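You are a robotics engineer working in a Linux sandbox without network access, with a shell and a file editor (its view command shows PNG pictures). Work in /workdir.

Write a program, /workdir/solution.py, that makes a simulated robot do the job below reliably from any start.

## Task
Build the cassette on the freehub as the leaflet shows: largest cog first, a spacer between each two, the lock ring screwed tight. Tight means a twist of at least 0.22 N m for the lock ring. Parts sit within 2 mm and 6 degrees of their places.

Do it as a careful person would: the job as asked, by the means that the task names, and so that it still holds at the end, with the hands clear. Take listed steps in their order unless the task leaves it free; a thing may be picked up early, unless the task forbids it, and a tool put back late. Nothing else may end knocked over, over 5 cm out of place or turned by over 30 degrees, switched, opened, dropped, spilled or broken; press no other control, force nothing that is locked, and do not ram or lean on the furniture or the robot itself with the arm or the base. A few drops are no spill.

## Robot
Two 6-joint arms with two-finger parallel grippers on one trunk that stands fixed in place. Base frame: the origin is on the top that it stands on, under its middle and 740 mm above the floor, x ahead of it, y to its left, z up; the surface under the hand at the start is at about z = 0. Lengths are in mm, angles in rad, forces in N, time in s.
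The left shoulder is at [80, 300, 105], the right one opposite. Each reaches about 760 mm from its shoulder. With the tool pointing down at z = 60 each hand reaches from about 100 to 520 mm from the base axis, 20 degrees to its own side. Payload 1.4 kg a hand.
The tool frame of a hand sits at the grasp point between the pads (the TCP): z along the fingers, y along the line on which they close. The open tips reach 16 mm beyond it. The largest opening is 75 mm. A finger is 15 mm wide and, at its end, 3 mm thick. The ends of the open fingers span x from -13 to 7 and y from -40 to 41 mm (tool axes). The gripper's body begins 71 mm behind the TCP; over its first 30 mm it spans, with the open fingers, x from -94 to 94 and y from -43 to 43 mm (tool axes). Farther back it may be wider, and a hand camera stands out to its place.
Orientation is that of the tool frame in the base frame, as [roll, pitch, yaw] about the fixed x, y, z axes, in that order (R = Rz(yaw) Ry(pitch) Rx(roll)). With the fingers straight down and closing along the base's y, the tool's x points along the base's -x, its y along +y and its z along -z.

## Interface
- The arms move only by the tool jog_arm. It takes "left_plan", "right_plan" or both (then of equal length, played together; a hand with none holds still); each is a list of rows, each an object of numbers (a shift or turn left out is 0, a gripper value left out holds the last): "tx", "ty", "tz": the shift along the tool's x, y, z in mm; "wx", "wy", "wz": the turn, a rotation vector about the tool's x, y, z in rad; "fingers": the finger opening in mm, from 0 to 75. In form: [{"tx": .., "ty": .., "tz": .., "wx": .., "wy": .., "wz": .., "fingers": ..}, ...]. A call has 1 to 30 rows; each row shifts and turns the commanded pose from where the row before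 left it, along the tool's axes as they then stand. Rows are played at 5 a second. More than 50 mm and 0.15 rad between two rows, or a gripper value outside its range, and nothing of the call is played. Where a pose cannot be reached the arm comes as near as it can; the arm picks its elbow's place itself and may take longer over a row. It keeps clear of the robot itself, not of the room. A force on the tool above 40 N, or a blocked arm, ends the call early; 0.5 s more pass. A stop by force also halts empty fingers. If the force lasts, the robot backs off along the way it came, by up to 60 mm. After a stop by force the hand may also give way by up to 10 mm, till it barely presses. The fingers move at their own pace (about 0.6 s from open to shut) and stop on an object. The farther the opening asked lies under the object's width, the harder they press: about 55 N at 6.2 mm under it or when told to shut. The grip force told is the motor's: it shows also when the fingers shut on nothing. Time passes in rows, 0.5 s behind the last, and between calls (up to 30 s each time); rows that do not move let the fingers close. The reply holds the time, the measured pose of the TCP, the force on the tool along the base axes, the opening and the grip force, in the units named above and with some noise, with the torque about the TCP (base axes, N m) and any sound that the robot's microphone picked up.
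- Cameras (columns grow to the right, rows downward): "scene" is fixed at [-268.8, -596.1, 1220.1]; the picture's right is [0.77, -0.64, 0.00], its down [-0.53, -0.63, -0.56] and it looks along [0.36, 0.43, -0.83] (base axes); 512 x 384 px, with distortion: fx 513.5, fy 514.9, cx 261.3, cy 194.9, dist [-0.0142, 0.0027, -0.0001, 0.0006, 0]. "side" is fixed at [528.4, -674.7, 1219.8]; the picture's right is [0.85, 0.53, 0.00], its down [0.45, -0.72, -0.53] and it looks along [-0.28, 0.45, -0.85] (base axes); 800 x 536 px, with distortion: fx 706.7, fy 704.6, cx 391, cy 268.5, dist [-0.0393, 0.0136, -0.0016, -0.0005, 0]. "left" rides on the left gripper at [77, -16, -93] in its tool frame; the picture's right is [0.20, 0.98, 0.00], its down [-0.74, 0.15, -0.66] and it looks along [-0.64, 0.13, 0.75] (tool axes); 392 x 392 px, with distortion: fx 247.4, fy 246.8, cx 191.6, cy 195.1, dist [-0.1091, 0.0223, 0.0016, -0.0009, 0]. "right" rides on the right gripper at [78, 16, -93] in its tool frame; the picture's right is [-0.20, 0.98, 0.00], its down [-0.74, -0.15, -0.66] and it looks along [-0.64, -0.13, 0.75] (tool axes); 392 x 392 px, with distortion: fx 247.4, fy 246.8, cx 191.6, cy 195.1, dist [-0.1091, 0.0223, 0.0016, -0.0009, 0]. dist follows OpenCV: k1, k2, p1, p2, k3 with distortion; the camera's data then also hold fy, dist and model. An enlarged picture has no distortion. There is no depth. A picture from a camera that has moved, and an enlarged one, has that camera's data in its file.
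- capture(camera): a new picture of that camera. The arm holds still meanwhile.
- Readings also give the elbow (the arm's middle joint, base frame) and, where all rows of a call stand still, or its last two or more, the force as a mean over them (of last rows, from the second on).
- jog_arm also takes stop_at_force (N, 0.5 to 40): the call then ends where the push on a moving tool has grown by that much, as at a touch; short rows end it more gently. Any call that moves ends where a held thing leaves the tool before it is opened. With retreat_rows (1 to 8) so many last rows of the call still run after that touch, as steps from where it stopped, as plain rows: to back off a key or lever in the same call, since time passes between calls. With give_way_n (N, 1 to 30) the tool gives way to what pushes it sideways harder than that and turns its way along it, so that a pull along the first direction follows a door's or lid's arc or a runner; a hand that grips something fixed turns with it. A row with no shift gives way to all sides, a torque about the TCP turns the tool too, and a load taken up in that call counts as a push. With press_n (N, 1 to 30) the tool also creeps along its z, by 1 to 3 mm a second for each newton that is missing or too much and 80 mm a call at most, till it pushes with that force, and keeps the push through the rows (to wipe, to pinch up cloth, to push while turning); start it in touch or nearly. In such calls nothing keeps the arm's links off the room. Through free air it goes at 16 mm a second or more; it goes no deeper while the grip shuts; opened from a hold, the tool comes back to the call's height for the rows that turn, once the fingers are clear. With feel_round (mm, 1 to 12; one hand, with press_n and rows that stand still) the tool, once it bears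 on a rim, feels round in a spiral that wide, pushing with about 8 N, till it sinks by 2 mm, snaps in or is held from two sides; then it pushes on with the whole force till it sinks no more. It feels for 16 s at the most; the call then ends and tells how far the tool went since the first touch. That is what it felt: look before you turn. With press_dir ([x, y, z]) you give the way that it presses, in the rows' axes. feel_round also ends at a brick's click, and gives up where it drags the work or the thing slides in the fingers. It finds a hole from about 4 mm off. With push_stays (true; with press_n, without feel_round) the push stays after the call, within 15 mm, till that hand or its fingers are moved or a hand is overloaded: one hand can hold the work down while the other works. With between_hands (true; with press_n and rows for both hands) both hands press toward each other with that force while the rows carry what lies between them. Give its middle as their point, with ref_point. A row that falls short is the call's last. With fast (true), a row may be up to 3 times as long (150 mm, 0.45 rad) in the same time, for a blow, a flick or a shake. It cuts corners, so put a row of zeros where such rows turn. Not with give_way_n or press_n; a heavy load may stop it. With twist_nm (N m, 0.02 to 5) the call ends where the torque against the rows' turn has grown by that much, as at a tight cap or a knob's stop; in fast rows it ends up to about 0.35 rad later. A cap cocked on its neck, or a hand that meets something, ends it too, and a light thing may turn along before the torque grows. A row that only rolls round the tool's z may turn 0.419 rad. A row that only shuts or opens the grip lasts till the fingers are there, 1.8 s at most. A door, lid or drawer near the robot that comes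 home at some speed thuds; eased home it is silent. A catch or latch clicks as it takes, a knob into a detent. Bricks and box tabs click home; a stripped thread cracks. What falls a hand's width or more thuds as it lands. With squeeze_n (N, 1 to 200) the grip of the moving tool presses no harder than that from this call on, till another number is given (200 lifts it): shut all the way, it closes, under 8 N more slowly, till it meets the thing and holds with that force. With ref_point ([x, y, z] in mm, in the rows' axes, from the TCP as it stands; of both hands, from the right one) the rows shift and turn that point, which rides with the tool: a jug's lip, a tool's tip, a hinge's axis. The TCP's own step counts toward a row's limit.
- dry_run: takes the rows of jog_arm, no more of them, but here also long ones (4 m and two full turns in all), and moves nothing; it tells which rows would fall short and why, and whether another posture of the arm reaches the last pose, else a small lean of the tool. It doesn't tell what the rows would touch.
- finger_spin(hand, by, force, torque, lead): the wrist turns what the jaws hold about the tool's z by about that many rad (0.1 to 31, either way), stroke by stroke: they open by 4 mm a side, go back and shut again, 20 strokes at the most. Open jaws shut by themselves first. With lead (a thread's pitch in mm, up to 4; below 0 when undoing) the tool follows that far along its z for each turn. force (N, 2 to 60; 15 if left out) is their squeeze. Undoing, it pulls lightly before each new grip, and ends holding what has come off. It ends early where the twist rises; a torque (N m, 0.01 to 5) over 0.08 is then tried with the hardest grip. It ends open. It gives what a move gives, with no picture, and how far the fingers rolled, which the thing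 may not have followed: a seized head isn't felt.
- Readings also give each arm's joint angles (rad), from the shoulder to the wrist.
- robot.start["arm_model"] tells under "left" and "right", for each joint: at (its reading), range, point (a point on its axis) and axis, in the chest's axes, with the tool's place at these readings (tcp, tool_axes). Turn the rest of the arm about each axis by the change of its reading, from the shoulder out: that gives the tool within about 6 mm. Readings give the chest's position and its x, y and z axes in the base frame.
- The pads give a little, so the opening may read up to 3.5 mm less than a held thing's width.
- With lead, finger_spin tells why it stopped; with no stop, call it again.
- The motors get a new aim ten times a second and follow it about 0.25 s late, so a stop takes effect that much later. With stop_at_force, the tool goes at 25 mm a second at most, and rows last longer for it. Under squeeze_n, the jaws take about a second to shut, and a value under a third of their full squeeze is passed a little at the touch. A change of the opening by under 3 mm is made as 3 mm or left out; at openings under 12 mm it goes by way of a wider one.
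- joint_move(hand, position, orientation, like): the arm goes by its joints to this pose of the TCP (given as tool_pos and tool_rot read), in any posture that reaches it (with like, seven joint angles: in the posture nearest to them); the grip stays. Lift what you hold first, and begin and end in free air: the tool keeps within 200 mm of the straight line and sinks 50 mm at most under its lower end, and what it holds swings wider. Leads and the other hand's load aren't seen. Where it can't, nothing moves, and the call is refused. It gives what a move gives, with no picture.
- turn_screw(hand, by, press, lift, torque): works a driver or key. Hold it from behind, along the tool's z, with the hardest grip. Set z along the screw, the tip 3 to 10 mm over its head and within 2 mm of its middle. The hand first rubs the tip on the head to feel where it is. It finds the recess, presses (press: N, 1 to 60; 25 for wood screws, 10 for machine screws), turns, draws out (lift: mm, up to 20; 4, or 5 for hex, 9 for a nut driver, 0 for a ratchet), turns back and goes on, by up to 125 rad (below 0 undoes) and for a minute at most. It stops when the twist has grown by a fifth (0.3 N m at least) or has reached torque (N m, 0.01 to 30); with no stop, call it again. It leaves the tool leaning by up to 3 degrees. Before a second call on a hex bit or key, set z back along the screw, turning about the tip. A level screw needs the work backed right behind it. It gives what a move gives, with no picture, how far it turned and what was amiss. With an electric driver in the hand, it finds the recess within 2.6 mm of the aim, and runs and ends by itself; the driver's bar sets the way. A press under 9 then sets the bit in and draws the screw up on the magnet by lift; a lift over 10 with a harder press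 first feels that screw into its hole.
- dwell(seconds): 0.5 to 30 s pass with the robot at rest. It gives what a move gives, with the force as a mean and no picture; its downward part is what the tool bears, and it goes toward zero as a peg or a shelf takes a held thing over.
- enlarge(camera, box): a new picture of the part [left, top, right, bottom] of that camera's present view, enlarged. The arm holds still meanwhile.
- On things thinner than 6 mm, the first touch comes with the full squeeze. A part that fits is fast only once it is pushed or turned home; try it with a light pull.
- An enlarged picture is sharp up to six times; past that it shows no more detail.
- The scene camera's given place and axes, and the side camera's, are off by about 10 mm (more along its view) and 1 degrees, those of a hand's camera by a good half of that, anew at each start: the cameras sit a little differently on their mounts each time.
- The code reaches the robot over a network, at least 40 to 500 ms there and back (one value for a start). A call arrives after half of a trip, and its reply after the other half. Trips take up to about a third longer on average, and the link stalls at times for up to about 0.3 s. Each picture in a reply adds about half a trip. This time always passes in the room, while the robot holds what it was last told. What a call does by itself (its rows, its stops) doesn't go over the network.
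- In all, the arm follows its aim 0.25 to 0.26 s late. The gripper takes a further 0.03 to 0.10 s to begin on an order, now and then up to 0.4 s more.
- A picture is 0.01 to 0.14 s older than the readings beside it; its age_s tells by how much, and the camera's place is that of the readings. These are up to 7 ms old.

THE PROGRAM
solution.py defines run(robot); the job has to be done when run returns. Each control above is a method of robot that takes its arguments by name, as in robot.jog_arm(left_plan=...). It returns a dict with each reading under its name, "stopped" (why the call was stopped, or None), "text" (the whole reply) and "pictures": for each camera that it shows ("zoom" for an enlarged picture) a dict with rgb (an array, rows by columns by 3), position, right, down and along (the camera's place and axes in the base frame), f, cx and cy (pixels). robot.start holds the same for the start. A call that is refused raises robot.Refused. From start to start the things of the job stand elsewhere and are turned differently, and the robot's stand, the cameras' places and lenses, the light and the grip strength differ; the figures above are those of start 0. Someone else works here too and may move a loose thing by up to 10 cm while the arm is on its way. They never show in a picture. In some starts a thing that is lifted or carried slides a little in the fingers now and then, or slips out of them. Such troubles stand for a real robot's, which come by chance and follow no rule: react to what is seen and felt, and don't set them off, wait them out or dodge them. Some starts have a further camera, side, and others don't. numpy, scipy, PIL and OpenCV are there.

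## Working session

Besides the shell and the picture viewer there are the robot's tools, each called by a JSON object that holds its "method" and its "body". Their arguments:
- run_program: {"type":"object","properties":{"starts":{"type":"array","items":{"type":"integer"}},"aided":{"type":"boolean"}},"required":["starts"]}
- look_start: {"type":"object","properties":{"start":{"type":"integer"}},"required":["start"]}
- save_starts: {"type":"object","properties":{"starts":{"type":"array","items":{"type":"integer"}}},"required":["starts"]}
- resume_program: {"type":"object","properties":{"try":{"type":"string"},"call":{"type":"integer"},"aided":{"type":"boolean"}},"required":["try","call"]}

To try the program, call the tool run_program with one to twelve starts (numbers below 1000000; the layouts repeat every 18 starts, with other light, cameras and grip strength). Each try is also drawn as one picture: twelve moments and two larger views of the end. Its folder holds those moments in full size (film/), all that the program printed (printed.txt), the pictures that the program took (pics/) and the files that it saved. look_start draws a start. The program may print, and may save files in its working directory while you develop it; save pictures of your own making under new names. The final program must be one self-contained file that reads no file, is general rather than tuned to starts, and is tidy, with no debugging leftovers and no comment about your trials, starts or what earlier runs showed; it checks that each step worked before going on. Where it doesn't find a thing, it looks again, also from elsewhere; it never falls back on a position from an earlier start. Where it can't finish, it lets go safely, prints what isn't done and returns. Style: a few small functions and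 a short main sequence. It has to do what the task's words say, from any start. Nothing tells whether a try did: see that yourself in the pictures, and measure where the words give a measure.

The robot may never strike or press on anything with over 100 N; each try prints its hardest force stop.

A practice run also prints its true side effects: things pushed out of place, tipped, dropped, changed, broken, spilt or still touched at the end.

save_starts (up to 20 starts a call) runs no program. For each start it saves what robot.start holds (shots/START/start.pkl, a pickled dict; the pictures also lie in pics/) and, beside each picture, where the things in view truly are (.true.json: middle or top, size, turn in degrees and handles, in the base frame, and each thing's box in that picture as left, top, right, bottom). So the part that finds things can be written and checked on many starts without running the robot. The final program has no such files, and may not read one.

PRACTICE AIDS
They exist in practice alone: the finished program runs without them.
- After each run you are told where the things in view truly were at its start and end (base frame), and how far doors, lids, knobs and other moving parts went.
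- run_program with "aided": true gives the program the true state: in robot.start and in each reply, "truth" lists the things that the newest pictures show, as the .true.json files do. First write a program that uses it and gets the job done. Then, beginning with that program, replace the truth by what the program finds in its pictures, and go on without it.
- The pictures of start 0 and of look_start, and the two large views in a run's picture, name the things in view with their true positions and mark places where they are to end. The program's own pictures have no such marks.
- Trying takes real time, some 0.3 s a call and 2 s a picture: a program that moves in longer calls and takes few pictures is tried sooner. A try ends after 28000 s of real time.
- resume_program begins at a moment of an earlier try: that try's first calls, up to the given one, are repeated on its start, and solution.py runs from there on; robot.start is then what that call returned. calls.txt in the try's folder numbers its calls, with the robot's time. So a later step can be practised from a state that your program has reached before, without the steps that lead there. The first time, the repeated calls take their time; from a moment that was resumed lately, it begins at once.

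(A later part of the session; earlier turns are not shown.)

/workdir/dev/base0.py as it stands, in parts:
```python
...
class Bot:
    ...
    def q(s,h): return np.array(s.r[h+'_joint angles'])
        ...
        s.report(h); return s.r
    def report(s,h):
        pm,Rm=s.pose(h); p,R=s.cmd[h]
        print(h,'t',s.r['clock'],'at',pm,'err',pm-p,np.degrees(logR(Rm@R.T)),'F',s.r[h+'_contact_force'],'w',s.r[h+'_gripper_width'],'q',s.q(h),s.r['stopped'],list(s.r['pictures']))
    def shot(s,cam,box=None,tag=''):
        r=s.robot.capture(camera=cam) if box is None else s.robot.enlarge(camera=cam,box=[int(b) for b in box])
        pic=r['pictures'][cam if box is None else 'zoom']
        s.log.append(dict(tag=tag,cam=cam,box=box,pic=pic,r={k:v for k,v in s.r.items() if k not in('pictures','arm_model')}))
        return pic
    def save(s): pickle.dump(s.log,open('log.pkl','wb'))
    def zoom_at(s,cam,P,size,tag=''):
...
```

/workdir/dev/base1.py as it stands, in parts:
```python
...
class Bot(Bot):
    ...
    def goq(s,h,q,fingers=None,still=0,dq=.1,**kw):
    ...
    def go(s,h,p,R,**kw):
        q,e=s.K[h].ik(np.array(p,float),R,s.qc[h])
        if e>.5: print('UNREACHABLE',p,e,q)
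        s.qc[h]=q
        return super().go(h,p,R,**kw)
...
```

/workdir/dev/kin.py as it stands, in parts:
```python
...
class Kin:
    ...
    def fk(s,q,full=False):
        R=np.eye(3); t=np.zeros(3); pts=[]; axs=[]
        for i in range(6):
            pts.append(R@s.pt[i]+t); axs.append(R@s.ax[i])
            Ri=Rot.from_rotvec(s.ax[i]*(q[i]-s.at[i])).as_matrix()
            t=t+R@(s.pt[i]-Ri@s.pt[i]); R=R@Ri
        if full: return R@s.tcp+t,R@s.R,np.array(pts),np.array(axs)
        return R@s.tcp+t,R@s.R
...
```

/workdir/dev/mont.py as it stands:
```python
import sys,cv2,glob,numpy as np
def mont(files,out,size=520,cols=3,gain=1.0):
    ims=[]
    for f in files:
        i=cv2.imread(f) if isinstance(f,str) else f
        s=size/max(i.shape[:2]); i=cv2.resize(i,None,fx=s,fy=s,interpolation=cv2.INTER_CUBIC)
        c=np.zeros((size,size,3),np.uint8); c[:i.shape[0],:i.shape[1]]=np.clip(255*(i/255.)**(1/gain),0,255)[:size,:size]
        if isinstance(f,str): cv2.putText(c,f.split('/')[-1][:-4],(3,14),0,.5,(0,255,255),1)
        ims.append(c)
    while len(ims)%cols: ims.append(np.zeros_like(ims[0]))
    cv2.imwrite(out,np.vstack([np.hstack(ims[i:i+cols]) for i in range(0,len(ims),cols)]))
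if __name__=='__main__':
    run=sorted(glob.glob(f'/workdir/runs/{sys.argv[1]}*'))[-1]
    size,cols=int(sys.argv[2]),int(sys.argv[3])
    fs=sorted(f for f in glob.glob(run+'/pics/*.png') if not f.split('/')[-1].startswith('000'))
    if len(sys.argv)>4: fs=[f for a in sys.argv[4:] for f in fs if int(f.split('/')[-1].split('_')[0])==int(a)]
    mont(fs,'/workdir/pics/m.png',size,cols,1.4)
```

View /workdir/pics/m.png

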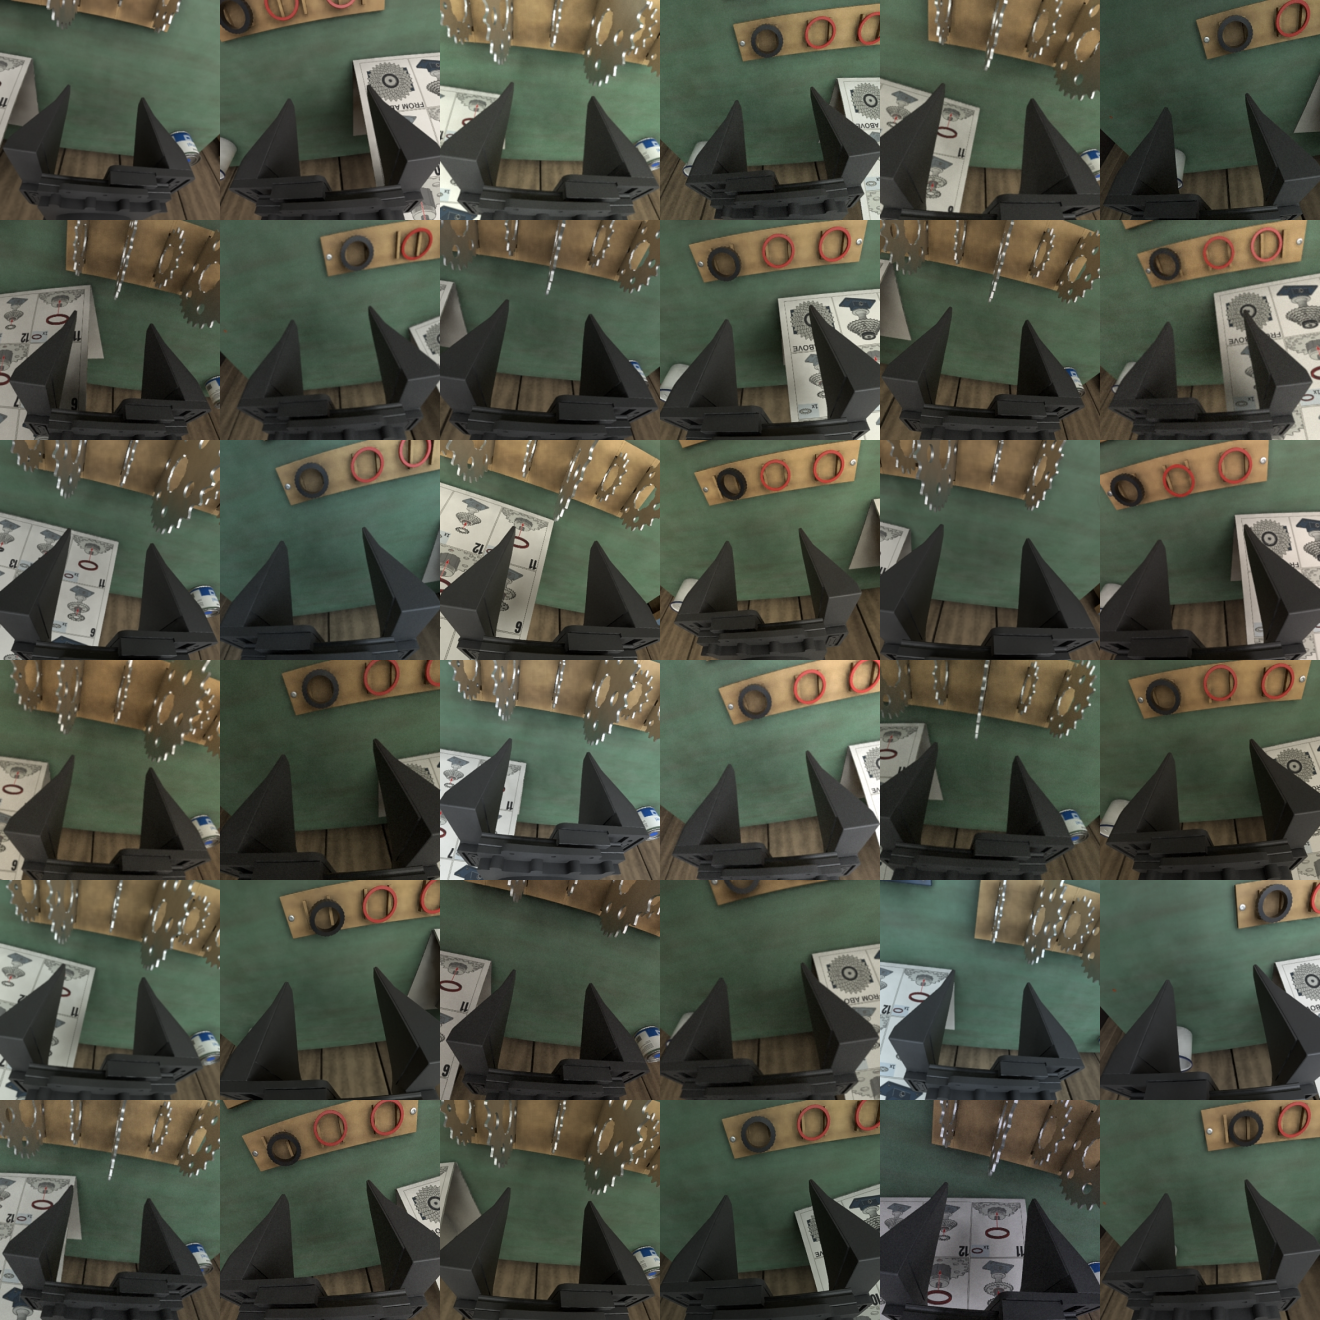

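```bash
cd /workdir/dev; cat > e5.py <<'E'
def body(h,w=75):
    sg=1 if h=='right' else -1
    P=[(-3,s*(w/2+2),10,10) for s in(1,-1)]+[(x,s*(w/2+10),-25,14) for s in(1,-1) for x in(-5,-30)]+[(x,s*(w/2+12),-62,16) for s in(1,-1) for x in(-8,-45,-82)]
    P+=[(-44,0,-120,35),(-44,0,-166,50),(84,16*sg,-101,20)]
    return np.array(P,float)
def clearance(K,h,q,hub):
    p,R=K.fk(q); B=body(h); P=p+B[:,:3]@R.T; r=B[:,3]
    d=[P[:,2]-30, np.hypot(np.maximum(np.linalg.norm(P[:,:2]-hub[:2],axis=1)-30,0),np.maximum(P[:,2]-135,0)),
       np.linalg.norm(np.maximum(np.abs(P-(hub*[1,1,0]+[50,270,60]))-[60,150,65],0),axis=1), 420+P[:,2]*.35-P[:,0], np.linalg.norm(P[:,:2],axis=1)-50]
    return np.min(d,0)-r
def run(robot):
    b=Bot(robot); rng=np.random.default_rng(int(abs(robot.start['pictures']['scene']['position'][1])*10))
    c=[t for t in robot.start['truth'] if t['name'].startswith('eighteen')][0]['centre'] if isinstance(robot.start['truth'],list) else None
    hub=np.array([round(c[0]-50,-1),c[1]-145,70.]); print(hub)
    HOME=np.array([0,-.15,1.5,1.2,1.57,0])
    for h in('left','right'):
        for w in (75,50,25,0):
            b.go(h,*b.cmd[h],fingers=w,still=4); b.shot(h,tag='finger'); b.shot(h,[90,110,300,320],tag='finger')
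        b.goq(h,HOME,fingers=75)
    for h in('left','right'):
        K=b.K[h]; mp,mR=b.mount[h]; n=0; sg=1 if h=='left' else -1
        for tr in range(300):
            el=np.radians(rng.uniform(10,75)); az=sg*np.radians(rng.uniform(50,200)); dist=rng.uniform(170,280)
            C=hub+dist*np.array([np.cos(el)*np.cos(az),np.cos(el)*np.sin(az),np.sin(el)]); roll=rng.uniform(-2,2)
            def f(q):
                p,R=K.fk(q); c=p+R@mp; d=(R@mR).T@(hub-c); d/=np.linalg.norm(d)
                return np.r_[.5*(c-C),400*d[0],400*(d[1]+.3),5*np.maximum(0,35-clearance(K,h,q,hub)),40*(q[5]-roll)]
            lo=K.rng[:,0]+.08; hi=K.rng[:,1]-.08; lo[4]+=.15; hi[4]-=.15
            o=least_squares(f,np.clip([.6,.1,1.6,.6,1.57,roll],lo+.01,hi-.01),bounds=(lo,hi),max_nfev=25)
            if np.abs(o.fun[3:5]).max()>40 or o.fun[5:-1].max()>25: continue
            free=lambda a,c:min(clearance(K,h,a+(c-a)*t,hub).min() for t in np.linspace(0,1,15))>22
            if not free(HOME,o.x): continue
            if not free(b.qc[h],o.x): b.goq(h,HOME)
            b.goq(h,o.x,still=1)
            b.shot(h,tag='hub'); b.zoom_at(h,hub,230,tag='hub'); n+=1
            if n==14: break
        b.goq(h,HOME)
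    for l in b.log: l['hub']=hub
    b.save()
E
sed -i 's/^    def report(s,h):/    quiet=False\n    def report(s,h):\n        if s.quiet and not s.r["stopped"]: return/' base0.py
sed -i 's/b=Bot(robot); rng/b=Bot(robot); b.quiet=True; rng/' e5.py
cat base0.py kin.py base1.py e5.py > ../solution.py
```

```text
(no output)
```

{"method": "run_program", "body": {"starts": [15], "aided": true}}

```text
start 15: the program ran to its end; ended at 157 s after 122 calls; force stops 0; side effects: none; picture: runs/007_start15/film.png
truly, at the start (base frame, mm): twenty-eight tooth cog middle [340.0, 293.0, 65.0], turned 90.0 degrees; cog spacer middle [273.0, -210.0, 14.0], turned -94.0 degrees; twenty-four tooth cog middle [340.0, 193.0, 57.0], turned 90.0 degrees; cog spacer middle [270.0, -275.0, 17.0], turned -90.0 degrees; twenty-one tooth cog middle [340.0, 393.0, 50.0], turned 90.0 degrees; cog spacer middle [270.0, -350.0, 17.0], turned -90.0 degrees; eighteen tooth cog middle [339.0, 145.0, 44.0], turned 0.0 degrees; cog spacer middle [360.0, -201.0, 17.0], turned -87.0 degrees; sixteen tooth cog middle [339.0, 245.0, 40.0], turned 0.0 degrees; cog spacer middle [357.0, -275.0, 17.0], turned -89.0 degrees; fourteen tooth cog middle [338.0, 345.0, 36.0], turned 0.0 degrees; lock ring middle [366.0, -341.0, 18.0], turned -92.0 degrees; leaflet middle [557.0, 37.0, 133.0], turned -85.0 degrees; enamel mug middle [630.0, -580.0, 40.0], turned -76.0 degrees; small enamel tin middle [630.0, 580.0, 36.0], turned -110.0 degrees
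truly, at the end (base frame, mm): twenty-eight tooth cog middle [340.0, 293.0, 65.0], turned 90.0 degrees; cog spacer middle [273.0, -210.0, 14.0], turned -94.0 degrees; twenty-four tooth cog middle [340.0, 193.0, 57.0], turned 90.0 degrees; cog spacer middle [270.0, -275.0, 17.0], turned -90.0 degrees; twenty-one tooth cog middle [340.0, 393.0, 50.0], turned 90.0 degrees; cog spacer middle [270.0, -350.0, 17.0], turned -90.0 degrees; eighteen tooth cog middle [339.0, 145.0, 44.0], turned 0.0 degrees; cog spacer middle [360.0, -201.0, 17.0], turned -87.0 degrees; sixteen tooth cog middle [339.0, 245.0, 40.0], turned 0.0 degrees; cog spacer middle [357.0, -275.0, 17.0], turned -89.0 degrees; fourteen tooth cog middle [338.0, 345.0, 36.0], turned 0.0 degrees; lock ring middle [366.0, -341.0, 18.0], turned -92.0 degrees; leaflet middle [557.0, 37.0, 133.0], turned -85.0 degrees; enamel mug middle [630.0, -580.0, 40.0], turned -76.0 degrees; small enamel tin middle [630.0, 580.0, 36.0], turned -110.0 degrees
[290.   0.  70.]
```

```bash
cd /workdir; python3 - <<'E'
import pickle,glob,sys
sys.path.insert(0,'dev')
from mont import mont
L=pickle.load(open(sorted(glob.glob('runs/*/log.pkl'))[-1],'rb'))
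mont([l['pic']['rgb'][:,:,::-1] for l in L if l['tag']=='hub' and l['box'] is not None],'pics/m.png',200,7,1.3)
E
```

```text
(no output)
```

View /workdir/pics/m.png

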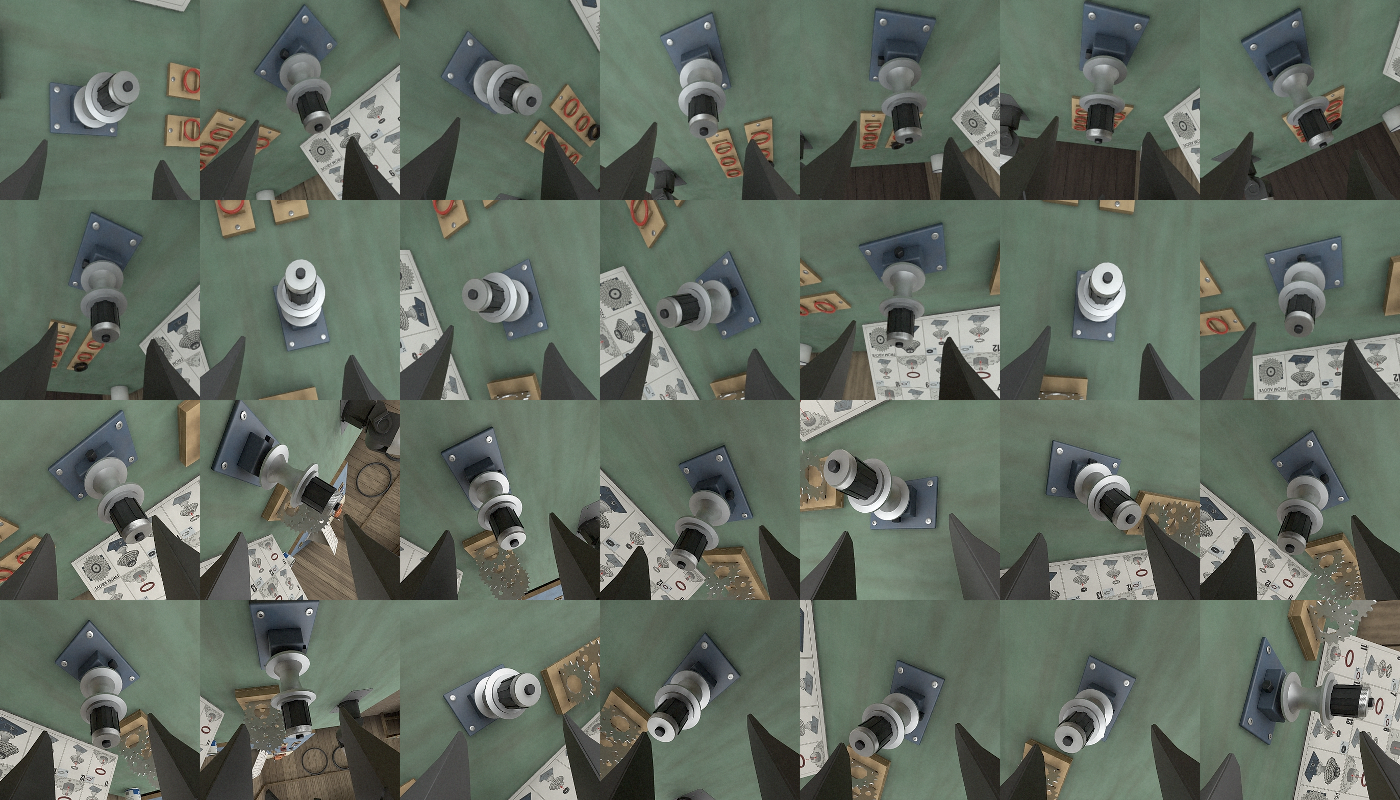

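{"method": "run_program", "body": {"starts": [0,14,6,17], "aided": true}}

```text
start 0: the program ran to its end; ended at 262 s after 134 calls; force stops 0; side effects: none; picture: runs/008_start0/film.png
truly, at the start (base frame, mm): twenty-eight tooth cog middle [290.0, 241.0, 64.0], turned 90.0 degrees; cog spacer middle [226.0, -251.0, 17.0], turned -93.0 degrees; twenty-four tooth cog middle [290.0, 143.0, 57.0], turned 90.0 degrees; cog spacer middle [214.0, -327.0, 17.0], turned -90.0 degrees; twenty-one tooth cog middle [290.0, 343.0, 50.0], turned 90.0 degrees; cog spacer middle [220.0, -400.0, 17.0], turned -90.0 degrees; eighteen tooth cog middle [289.0, 95.0, 44.0], turned 0.0 degrees; cog spacer middle [308.0, -262.0, 14.0], turned -87.0 degrees; sixteen tooth cog middle [289.0, 195.0, 40.0], turned 0.0 degrees; cog spacer middle [309.0, -338.0, 14.0], turned -90.0 degrees; fourteen tooth cog middle [288.0, 295.0, 36.0], turned 0.0 degrees; lock ring middle [310.0, -400.0, 20.0], turned -90.0 degrees; leaflet middle [508.0, -45.0, 133.0], turned -92.0 degrees; small enamel tin middle [580.0, 530.0, 36.0], turned -110.0 degrees; enamel mug middle [580.0, -630.0, 40.0], turned -76.0 degrees
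truly, at the end (base frame, mm): twenty-eight tooth cog middle [290.0, 241.0, 64.0], turned 90.0 degrees; cog spacer middle [226.0, -251.0, 17.0], turned -93.0 degrees; twenty-four tooth cog middle [290.0, 143.0, 57.0], turned 90.0 degrees; cog spacer middle [214.0, -327.0, 17.0], turned -90.0 degrees; twenty-one tooth cog middle [290.0, 343.0, 50.0], turned 90.0 degrees; cog spacer middle [220.0, -400.0, 17.0], turned -90.0 degrees; eighteen tooth cog middle [289.0, 95.0, 44.0], turned 0.0 degrees; cog spacer middle [308.0, -262.0, 14.0], turned -87.0 degrees; sixteen tooth cog middle [289.0, 195.0, 40.0], turned 0.0 degrees; cog spacer middle [309.0, -338.0, 14.0], turned -90.0 degrees; fourteen tooth cog middle [288.0, 295.0, 36.0], turned 0.0 degrees; lock ring middle [310.0, -400.0, 20.0], turned -90.0 degrees; leaflet middle [508.0, -45.0, 133.0], turned -92.0 degrees; small enamel tin middle [580.0, 530.0, 36.0], turned -110.0 degrees; enamel mug middle [580.0, -630.0, 40.0], turned -76.0 degrees
[240. -50.  70.]

start 14: the program ran to its end; ended at 171 s after 119 calls; force stops 0; side effects: none; picture: runs/008_start14/film.png
truly, at the start (base frame, mm): twenty-eight tooth cog middle [340.0, 443.0, 65.0], turned 90.0 degrees; cog spacer middle [270.0, -50.0, 17.0], turned -90.0 degrees; twenty-four tooth cog middle [340.0, 343.0, 57.0], turned 90.0 degrees; cog spacer middle [269.0, -136.0, 14.0], turned -82.0 degrees; twenty-one tooth cog middle [340.0, 543.0, 50.0], turned 90.0 degrees; cog spacer middle [270.0, -200.0, 17.0], turned -90.0 degrees; eighteen tooth cog middle [339.0, 295.0, 44.0], turned 0.0 degrees; cog spacer middle [360.0, -50.0, 17.0], turned -90.0 degrees; sixteen tooth cog middle [339.0, 395.0, 40.0], turned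 0.0 degrees; cog spacer middle [360.0, -125.0, 17.0], turned -90.0 degrees; fourteen tooth cog middle [338.0, 495.0, 36.0], turned 0.0 degrees; lock ring middle [360.0, -200.0, 20.0], turned -90.0 degrees; enamel mug middle [630.0, -430.0, 40.0], turned -76.0 degrees; leaflet middle [552.0, 28.0, 133.0], turned -90.0 degrees
truly, at the end (base frame, mm): twenty-eight tooth cog middle [340.0, 443.0, 65.0], turned 90.0 degrees; cog spacer middle [270.0, -50.0, 17.0], turned -90.0 degrees; twenty-four tooth cog middle [340.0, 343.0, 57.0], turned 90.0 degrees; cog spacer middle [269.0, -136.0, 14.0], turned -82.0 degrees; twenty-one tooth cog middle [340.0, 543.0, 50.0], turned 90.0 degrees; cog spacer middle [270.0, -200.0, 17.0], turned -90.0 degrees; eighteen tooth cog middle [339.0, 295.0, 44.0], turned 0.0 degrees; cog spacer middle [360.0, -50.0, 17.0], turned -90.0 degrees; sixteen tooth cog middle [339.0, 395.0, 40.0], turned 0.0 degrees; cog spacer middle [360.0, -125.0, 17.0], turned -90.0 degrees; fourteen tooth cog middle [338.0, 495.0, 36.0], turned 0.0 degrees; lock ring middle [360.0, -200.0, 20.0], turned -90.0 degrees; leaflet middle [552.0, 28.0, 133.0], turned -90.0 degrees
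[290. 150.  70.]

start 6: the program ran to its end; ended at 244 s after 123 calls; force stops 0; side effects: none; picture: runs/008_start6/film.png
truly, at the start (base frame, mm): twenty-eight tooth cog middle [340.0, 343.0, 65.0], turned 90.0 degrees; cog spacer middle [267.0, -161.0, 14.0], turned -94.0 degrees; twenty-four tooth cog middle [340.0, 243.0, 57.0], turned 90.0 degrees; cog spacer middle [266.0, -235.0, 14.0], turned -86.0 degrees; twenty-one tooth cog middle [340.0, 443.0, 50.0], turned 90.0 degrees; cog spacer middle [270.0, -300.0, 17.0], turned -90.0 degrees; eighteen tooth cog middle [339.0, 195.0, 44.0], turned 0.0 degrees; cog spacer middle [354.0, -161.0, 14.0], turned -90.0 degrees; sixteen tooth cog middle [339.0, 295.0, 40.0], turned 0.0 degrees; cog spacer middle [360.0, -225.0, 17.0], turned -90.0 degrees; fourteen tooth cog middle [338.0, 395.0, 36.0], turned 0.0 degrees; lock ring middle [360.0, -300.0, 20.0], turned -90.0 degrees; leaflet middle [584.0, 112.0, 133.0], turned -93.0 degrees; enamel mug middle [630.0, -530.0, 40.0], turned -76.0 degrees; small enamel tin middle [630.0, 630.0, 36.0], turned -110.0 degrees
truly, at the end (base frame, mm): twenty-eight tooth cog middle [340.0, 343.0, 65.0], turned 90.0 degrees; cog spacer middle [267.0, -161.0, 14.0], turned -94.0 degrees; twenty-four tooth cog middle [340.0, 243.0, 57.0], turned 90.0 degrees; cog spacer middle [266.0, -235.0, 14.0], turned -86.0 degrees; twenty-one tooth cog middle [340.0, 443.0, 50.0], turned 90.0 degrees; cog spacer middle [270.0, -300.0, 17.0], turned -90.0 degrees; eighteen tooth cog middle [339.0, 195.0, 44.0], turned 0.0 degrees; cog spacer middle [354.0, -161.0, 14.0], turned -90.0 degrees; sixteen tooth cog middle [339.0, 295.0, 40.0], turned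 0.0 degrees; cog spacer middle [360.0, -225.0, 17.0], turned -90.0 degrees; fourteen tooth cog middle [338.0, 395.0, 36.0], turned 0.0 degrees; lock ring middle [360.0, -300.0, 20.0], turned -90.0 degrees; leaflet middle [584.0, 112.0, 133.0], turned -93.0 degrees; enamel mug middle [630.0, -530.0, 40.0], turned -76.0 degrees
[290.  50.  70.]

start 17: the program ran to its end; ended at 228 s after 125 calls; force stops 0; side effects: none; picture: runs/008_start17/film.png
truly, at the start (base frame, mm): twenty-eight tooth cog middle [340.0, 393.0, 65.0], turned 90.0 degrees; cog spacer middle [270.0, -100.0, 17.0], turned -90.0 degrees; twenty-four tooth cog middle [340.0, 293.0, 57.0], turned 90.0 degrees; cog spacer middle [270.0, -175.0, 17.0], turned -90.0 degrees; twenty-one tooth cog middle [340.0, 493.0, 50.0], turned 90.0 degrees; cog spacer middle [270.0, -250.0, 17.0], turned -90.0 degrees; eighteen tooth cog middle [339.0, 245.0, 44.0], turned 0.0 degrees; cog spacer middle [362.0, -100.0, 17.0], turned -90.0 degrees; sixteen tooth cog middle [339.0, 345.0, 40.0], turned 0.0 degrees; cog spacer middle [360.0, -175.0, 17.0], turned -90.0 degrees; fourteen tooth cog middle [338.0, 445.0, 36.0], turned 0.0 degrees; lock ring middle [362.0, -239.0, 19.0], turned -95.0 degrees; leaflet middle [582.0, 186.0, 133.0], turned -78.0 degrees; enamel mug middle [630.0, -480.0, 40.0], turned -76.0 degrees
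truly, at the end (base frame, mm): twenty-eight tooth cog middle [340.0, 393.0, 65.0], turned 90.0 degrees; cog spacer middle [270.0, -100.0, 17.0], turned -90.0 degrees; twenty-four tooth cog middle [340.0, 293.0, 57.0], turned 90.0 degrees; cog spacer middle [270.0, -175.0, 17.0], turned -90.0 degrees; twenty-one tooth cog middle [340.0, 493.0, 50.0], turned 90.0 degrees; cog spacer middle [270.0, -250.0, 17.0], turned -90.0 degrees; eighteen tooth cog middle [339.0, 245.0, 44.0], turned 0.0 degrees; cog spacer middle [362.0, -100.0, 17.0], turned -90.0 degrees; sixteen tooth cog middle [339.0, 345.0, 40.0], turned 0.0 degrees; cog spacer middle [360.0, -175.0, 17.0], turned -90.0 degrees; fourteen tooth cog middle [338.0, 445.0, 36.0], turned 0.0 degrees; lock ring middle [362.0, -239.0, 19.0], turned -95.0 degrees; leaflet middle [582.0, 186.0, 133.0], turned -78.0 degrees; enamel mug middle [630.0, -480.0, 40.0], turned -76.0 degrees
[290. 100.  70.]
```

```bash
cd /workdir/dev; cat > vis0.py <<'E'
import numpy as np, cv2
from scipy.spatial.transform import Rotation as Rot
from scipy.optimize import least_squares
def pose(p=(0,0,0),R=None):
    T=np.eye(4); T[:3,3]=p
    if R is not None: T[:3,:3]=R
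    return T
def rv(v): return cv2.Rodrigues(np.array(v,float))[0]
def twist(x): return pose(x[:3],rv(x[3:6]))
def untwist(T): return np.r_[T[:3,3],Rot.from_matrix(T[:3,:3]).as_rotvec()]
inv=np.linalg.inv
def apply(T,P): return np.asarray(P)@T[:3,:3].T+T[:3,3]
class View:
    def __init__(s,pic):
        s.rgb=pic['rgb']; s.f=np.array([pic['f'],pic.get('fy',pic['f'])]); s.c=np.array([pic['cx'],pic['cy']])
        s.k=np.array(pic.get('dist',np.zeros(5)))
        s.T=pose(pic['position'],Rot.from_matrix(np.array([pic['right'],pic['down'],pic['along']]).T).as_matrix())
        s.img=np.sqrt(s.rgb.astype(np.float32)/255)
    def px(s,P):
        z=np.maximum(P[...,2],1e-3); x,y=P[...,0]/z,P[...,1]/z; r2=np.minimum(x*x+y*y,3); k1,k2,p1,p2,_=s.k
        g=1+k1*r2+k2*r2*r2
        return np.stack([x*g+2*p1*x*y+p2*(r2+2*x*x),y*g+p1*(r2+2*y*y)+2*p2*x*y],-1)*s.f+s.c
    def inside(s,uv,m=2):
        h,w=s.rgb.shape[:2]; return (uv[...,0]>m)&(uv[...,0]<w-1-m)&(uv[...,1]>m)&(uv[...,1]<h-1-m)
def sample(img,uv):
    sh=uv.shape[:-1]; uv=uv.reshape(-1,2).astype(np.float32); n=len(uv); pad=-n%1000
    uv=np.vstack([uv,np.zeros((pad,2),np.float32)]).reshape(-1,1000,2)
    o=cv2.remap(img,uv,None,cv2.INTER_LINEAR,borderMode=cv2.BORDER_REPLICATE)
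    return o.reshape((-1,)+img.shape[2:])[:n].reshape(sh+img.shape[2:])
def circle(r,z,n,c=(0,0)):
    a=np.arange(n)*2*np.pi/n
    return np.c_[c[0]+r*np.cos(a),c[1]+r*np.sin(a),np.full(n,z)],np.c_[-np.sin(a),np.cos(a),0*a]
def line(a,b,n):
    a,b=np.array(a,float),np.array(b,float); t=(np.arange(n)+.5)/n
    return a+t[:,None]*(b-a),np.tile((b-a)/np.linalg.norm(b-a),(n,1))
def hidden(P,eye,cyls,eps=.4):
    out=np.zeros(len(P),bool); d=eye-P
    for r,z0,z1 in cyls:
        dz=np.where(np.abs(d[:,2])<1e-6,1e-6,d[:,2]); ta,tb=(z0+eps/2-P[:,2])/dz,(z1-eps/2-P[:,2])/dz
        lo,hi=np.maximum(np.minimum(ta,tb),0),np.minimum(np.maximum(ta,tb),1)
        t=np.clip(-(P[:,:2]*d[:,:2]).sum(1)/(d[:,:2]**2).sum(1),lo,hi)
        out|=(lo<hi)&(np.linalg.norm(P[:,:2]+t[:,None]*d[:,:2],axis=1)<r-eps)
    return out
def find_edges(v,T,P,D,reach,blur=.8):
    """nearest strong edge along the normals"""
    uv=v.px(apply(T,P)); t=v.px(apply(T,P+.2*D))-uv; t/=np.linalg.norm(t,axis=1)[:,None]+1e-9; n=np.c_[-t[:,1],t[:,0]]
    s=np.arange(-reach-1,reach+1.01,.5)
    img=cv2.GaussianBlur(v.img,(0,0),blur)
    prof=sum(sample(img,(uv+a*t)[:,None]+s[None,:,None]*n[:,None]) for a in(-1,0,1))/3
    g=np.linalg.norm(prof[:,2:]-prof[:,:-2],axis=2); s=s[1:-1]
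    peak=(g[:,1:-1]>=g[:,2:])&(g[:,1:-1]>=g[:,:-2])
    sc=np.minimum(g[:,1:-1],.06)*peak*np.exp(-.5*(s[1:-1]/reach*1.5)**2)
    i=sc.argmax(1)+1; r=np.arange(len(P)); a,b,c=g[r,i-1],g[r,i],g[r,i+1]
    off=s[i]+.25*(a-c)/np.minimum(a-2*b+c,-1e-9)
    w=np.clip((b-.008)/.03,0,1)*(sc.max(1)>0)*v.inside(uv)
    return uv+np.clip(off,-reach,reach)[:,None]*n,n,w
E
cat > t6.py <<'E'
import pickle,glob,sys
from vis0 import *
from mont import mont
np.set_printoptions(precision=2,suppress=True,linewidth=200)
G=dict(stub_r=5,stub_z=135,tip_r=15.2,tip_z=130.3,thr_r=15.7,thr_z=121.5,fl_r=29,fl_z=86,fl_b=83,seat_r=22,seat_z=89,lo_r=29,lo_z=38.6,lo_b=35.6,px=33,py=53,pz=6,sx=26,sy=45,sz=7,sr=4.3,stub_b=131)
def model(g,eye):
    C=[circle(g['stub_r'],g['stub_z'],24),circle(g['stub_r'],g['stub_b'],24),circle(g['tip_r'],g['tip_z'],48),circle(g['thr_r'],g['thr_z'],48),circle(g['fl_r'],g['fl_z'],60),circle(g['fl_r'],g['fl_b'],60),circle(g['lo_r'],g['lo_z'],60),circle(g['lo_r'],g['lo_b'],60)]
    C+=[circle(g['sr'],g['sz'],12,(a*g['sx'],b*g['sy'])) for a in(1,-1) for b in(1,-1)]
    for a in(1,-1):
        z=g['pz'] if a*eye[0]<g['px'] else 0; C.append(line((a*g['px'],-g['py']+3,z),(a*g['px'],g['py']-3,z),24))
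        z=g['pz'] if a*eye[1]<g['py'] else 0; C.append(line((-g['px']+3,a*g['py'],z),(g['px']-3,a*g['py'],z),16))
    idx=np.concatenate([np.full(len(c[0]),i) for i,c in enumerate(C)])
    return np.vstack([c[0] for c in C]),np.vstack([c[1] for c in C]),idx
def visible(g,eye):
    P,D,idx=model(g,eye)
    cy=[(g['stub_r'],131,g['stub_z']),(g['tip_r'],120,g['tip_z']),(g['thr_r'],g['thr_z'],128),(17,89,119),(22,86,89),(g['fl_r'],g['fl_b'],g['fl_z']),(g['lo_r'],g['lo_b'],g['lo_z']),(13,38,83),(24,6,30)]
    ok=~hidden(P,eye,cy,.05)
    near=(P[:,:2]@eye[:2])/np.linalg.norm(eye[:2])/np.linalg.norm(P[:,:2],axis=1)
    ok&=~(np.isin(idx,(0,2,4,6))&(near>.2))
    return ok
def classes(v):
    im=cv2.GaussianBlur(v.rgb.astype(np.float32),(0,0),1)+4; L=np.log(im); 
    m=(L[...,1]-L[...,0]>.1)&(L[...,1]-L[...,2]>0); ref=np.median(L[m],0); L=L-ref
    y=L.mean(2); bl=L[...,2]-L[...,1]; rg=L[...,0]-L[...,1]
    sig=lambda x:1/(1+np.exp(-np.clip(x,-20,20)))
    blue=sig((bl-.28)/.04)*sig((.25-rg)/.04); light=sig((y-.05)/.08)*sig((bl-.05)/.04)*sig((rg-.1)/.04); dark=sig((-.45-y)/.08)*(1-blue)
    return np.dstack([blue,light,dark]).astype(np.float32)
def coarse(v,T):
    eye=inv(T)[:3,3]; cy=[(5,131,135),(15.5,120,131),(17,89,119),(29,83,86),(29,35.6,38.6),(13,38,83),(22,6,30)]
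    gx,gy=np.meshgrid(np.linspace(-30,30,7),np.linspace(-50,50,11))
    S=[(np.c_[gx.ravel(),gy.ravel(),np.full(gx.size,6)],0),(circle(10,131,20)[0],1),(circle(2,135,10)[0],2),(circle(25,86,30)[0],1),(np.vstack([circle(17,z,20)[0] for z in(97,105,113)]),2)]
    cl=classes(v); best=(-1,)
    k=int(.22*v.f[0]/3)*3; du=np.stack(np.meshgrid(np.arange(-k,k+1,3),np.arange(-k,k+1,3)),-1).reshape(-1,2)
    for roll in(-.08,0,.08):
      for sc in(.94,1,1.06):
        c=apply(T,[0,0,70]); T1=pose(c*sc)@pose(R=rv(c/np.linalg.norm(c)*roll))@pose(-c)@T
        tot=0
        for P,j in S:
            P=P[~hidden(P,eye,cy)]
            if len(P): tot=tot+sample(cl[...,j].copy(),v.px(apply(T1,P))[None]+du[:,None]).mean(1)
        i=tot.argmax()
        if tot[i]>best[0]:
            a=c/np.linalg.norm(c); b=np.r_[(v.px(c)+du[i]-v.c)/v.f,1]; b/=np.linalg.norm(b)
            best=(tot[i],pose(R=rv(np.cross(a,b)))@T1)
    return best
def fit(v,T,g,reaches=(8,5,3,2,2)):
    for reach in reaches:
        eye=inv(T)[:3,3]; P,D,_=model(g,eye); ok=visible(g,eye); P,D=P[ok],D[ok]
        e,n,w=find_edges(v,T,P,D,reach); C=pose([0,0,70])
        f=lambda x:w*((v.px(apply(T@C@twist(x)@inv(C),P))-e)*n).sum(1)
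        o=least_squares(f,np.zeros(6),loss='cauchy',f_scale=reach/5,x_scale=[1,1,1,.01,.01,.01]); T=T@C@twist(o.x)@inv(C)
    return T,(ok,e,n,w,eye),np.mean((np.abs(o.fun)<.7)&(w>.5))
if __name__=='__main__':
    R=[]
    for run in sorted(glob.glob('../runs/*/log.pkl')):
        if int(run.split('/')[2][:3]) not in range(7,12): continue
        L=[l for l in pickle.load(open(run,'rb')) if l['tag']=='hub' and l['box'] is not None]; ims=[]
        for l in L:
            v=View(l['pic']); T0=inv(v.T)@pose(l['hub']*[1,1,0])
            s,T=coarse(v,T0); T,E,q=fit(v,T,G)
            R.append(dict(run=run,l=l,T=T,T0=T0,q=q,s=s))
            im=cv2.resize(v.rgb[:,:,::-1],None,fx=2,fy=2,interpolation=cv2.INTER_CUBIC)
            for u in v.px(apply(T,model(G,E[4])[0][E[0]])): cv2.circle(im,tuple(np.round(u*2+.5).astype(int).tolist()),1,(0,0,255),-1)
            ims.append(im)
        print(run,np.array([(r['s'],r['q']) for r in R[-len(L):]]).T)
    pickle.dump(R,open('fits.pkl','wb'))
    mont(ims[1:28:5],'../pics/m.png',520,3)
E
time python3 t6.py
```

```text
../runs/007_start15/log.pkl [[3.62 3.51 3.83 3.39 3.54 3.63 3.79 3.34 2.86 3.72 3.67 3.73 2.64 3.29 3.85 3.56 3.52 3.73 3.57 3.42 3.49 3.41 3.46 3.24 3.61 3.7  3.58 3.9 ]
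 [0.57 0.58 0.55 0.48 0.5  0.58 0.59 0.51 0.62 0.56 0.65 0.49 0.62 0.55 0.56 0.57 0.64 0.35 0.61 0.61 0.61 0.64 0.54 0.64 0.67 0.58 0.61 0.6 ]]Traceback (most recent call last):
  File "/workdir/dev/t6.py", line 63, in <module>
    for u in v.px(apply(T,model(G,E[4])[0][E[0]])): cv2.circle(im,tuple(np.round(u*2+.5).astype(int).tolist()),1,(0,0,255),-1)
                                                    ~~~~~~~~~~^^^^^^^^^^^^^^^^^^^^^^^^^^^^^^^^^^^^^^^^^^^^^^^^^^^^^^^^^^^^^^^^
cv2.error: OpenCV(4.12.0) :-1: error: (-5:Bad argument) in function 'circle'
> Overload resolution failed:
>  - Can't parse 'center'. Sequence item with index 1 has a wrong type
>  - Can't parse 'center'. Sequence item with index 1 has a wrong type


real	0m11.535s
user	0m9.248s
sys	0m1.270s
```

View /workdir/pics/m.png

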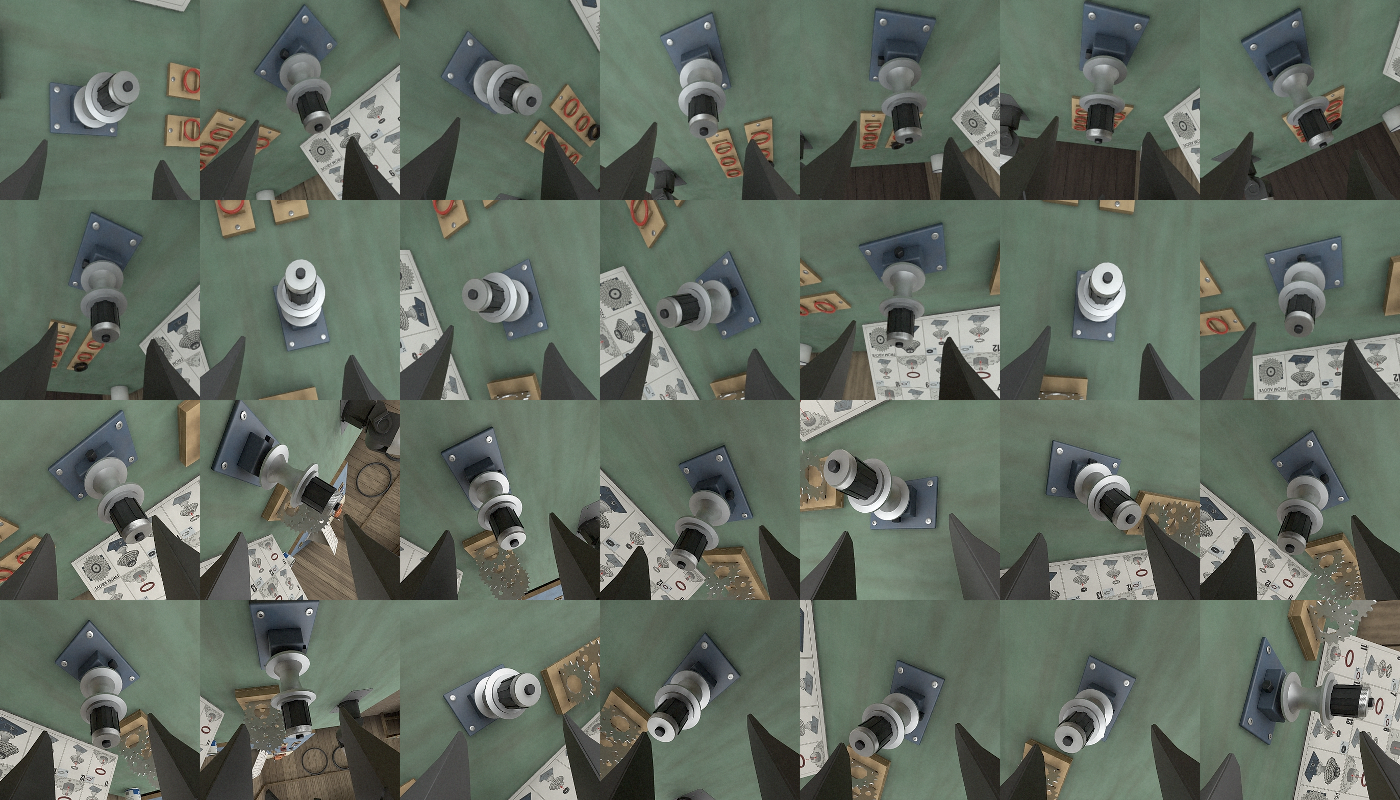

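```bash
cd /workdir/dev; sed -i 's/f=lambda x:w\*((v.px(apply(T@C@twist(x)@inv(C),P))-e)\*n).sum(1)/f=lambda x:np.r_[w*((v.px(apply(T@C@twist(x)@inv(C),P))-e)*n).sum(1),x[:3]*.03,x[3:]*3]/; s/np.mean((np.abs(o.fun)<.7)&(w>.5))/np.mean((np.abs(o.fun[:-6])<.7)\&(w>.5))/; s/np.round(u\*2+.5).astype(int)/np.clip(np.round(u*2+.5),-99,9999).astype(int)/' t6.py; python3 t6.py | cut -c1-200
cat > t7.py <<'E'
from t6 import *
R=[r for r in pickle.load(open('fits.pkl','rb')) if r['q']>.5][::2]
keys=[k for k in G if k not in('sy','seat_r','seat_z','stub_z')]; g=dict(G); C=pose([0,0,70])
V=[View(r['l']['pic']) for r in R]
for it in range(4):
    H=np.zeros((len(keys),)*2); bb=np.zeros(len(keys)); qs=[]
    for r,v in zip(R,V):
        T,(ok,e,n,w,eye),q=fit(v,r['T'],g,(2,1.5)); r['T']=T; qs.append(q)
        def f(x):
            gg=dict(g); gg.update({k:g[k]+d for k,d in zip(keys,x[6:])})
            return w*((v.px(apply(T@C@twist(x[:6])@inv(C),model(gg,eye)[0][ok]))-e)*n).sum(1)
        N=6+len(keys); f0=f(np.zeros(N)); Jm=np.array([(f(np.eye(N)[i]*1e-4)-f0)/1e-4 for i in range(N)]).T
        W=1/(1+(f0/.4)**2); A=Jm.T@(W[:,None]*Jm); c=Jm.T@(W*f0); S=A[6:,:6]@inv(A[:6,:6])
        H+=A[6:,6:]-S@A[:6,6:]; bb+=c[6:]-S@c[:6]
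    d=-np.linalg.solve(H+np.eye(len(keys))*3,bb)
    for k,x in zip(keys,d): g[k]+=1.5*x
    print(np.mean(qs),{k:round(float(x),2) for k,x in g.items()})
E
python3 t7.py
```

```text
../runs/007_start15/log.pkl [[3.62 3.51 3.83 3.39 3.54 3.63 3.79 3.34 2.86 3.72 3.67 3.73 2.64 3.29 3.85 3.56 3.52 3.73 3.57 3.42 3.49 3.41 3.46 3.24 3.61 3.7  3.58 3.9 ]
 [0.56 0.58 0.54 0.48 0.5  0.59 0.61 0.5  0.64 0.56 0.65 0.48 0.62 0.56 0.57 0.58 0.64 0.36 0.62 0.61 0.6  0.64 0.55 0.63 0.67 0.58 0.61 0.59]]
numpy/_core/fromnumeric.py:3860: RuntimeWarning: Mean of empty slice.
  return _methods._mean(a, axis=axis, dtype=dtype,
numpy/_core/_methods.py:136: RuntimeWarning: invalid value encountered in divide
  ret = um.true_divide(
Traceback (most recent call last):
  File "/workdir/dev/t6.py", line 60, in <module>
    s,T=coarse(v,T0); T,E,q=fit(v,T,G)
    ^^^
ValueError: not enough values to unpack (expected 2, got 1)
Traceback (most recent call last):
  File "/workdir/dev/t7.py", line 2, in <module>
    R=[r for r in pickle.load(open('fits.pkl','rb')) if r['q']>.5][::2]
                              ~~~~^^^^^^^^^^^^^^^^^
FileNotFoundError: [Errno 2] No such file or directory: 'fits.pkl'
```

View /workdir/pics/m.png

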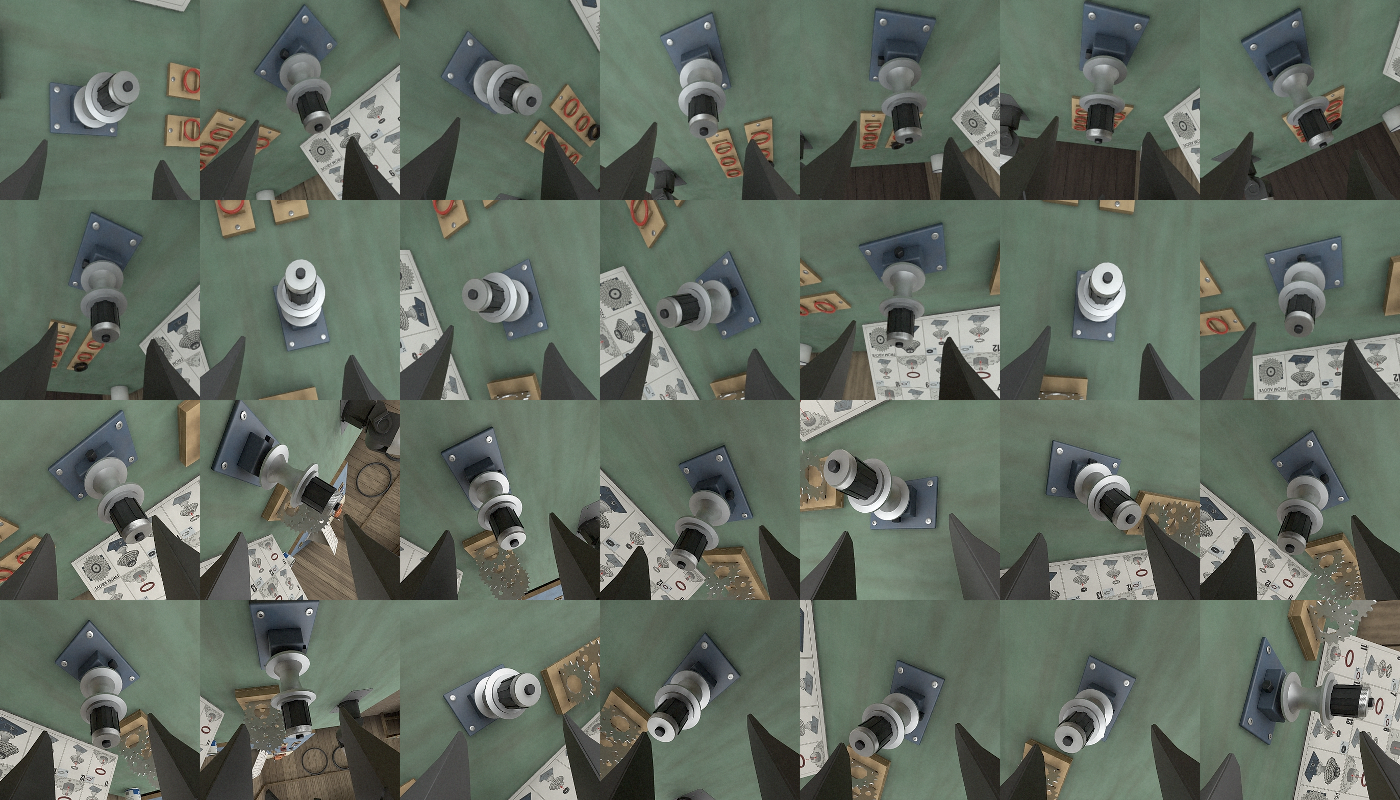

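```bash
cd /workdir; python3 - <<'E'
import pickle,glob,sys,numpy as np
sys.path.insert(0,'dev')
from mont import mont
ims=[]
for s in (0,14):
    L=pickle.load(open(f'runs/008_start{s}/log.pkl','rb'))
    ims+=[l['pic']['rgb'][:,:,::-1] for l in L if l['tag']=='hub' and l['box'] is not None]
mont(ims,'pics/m.png',140,10,1.3)
E
```

```text
(no output)
```

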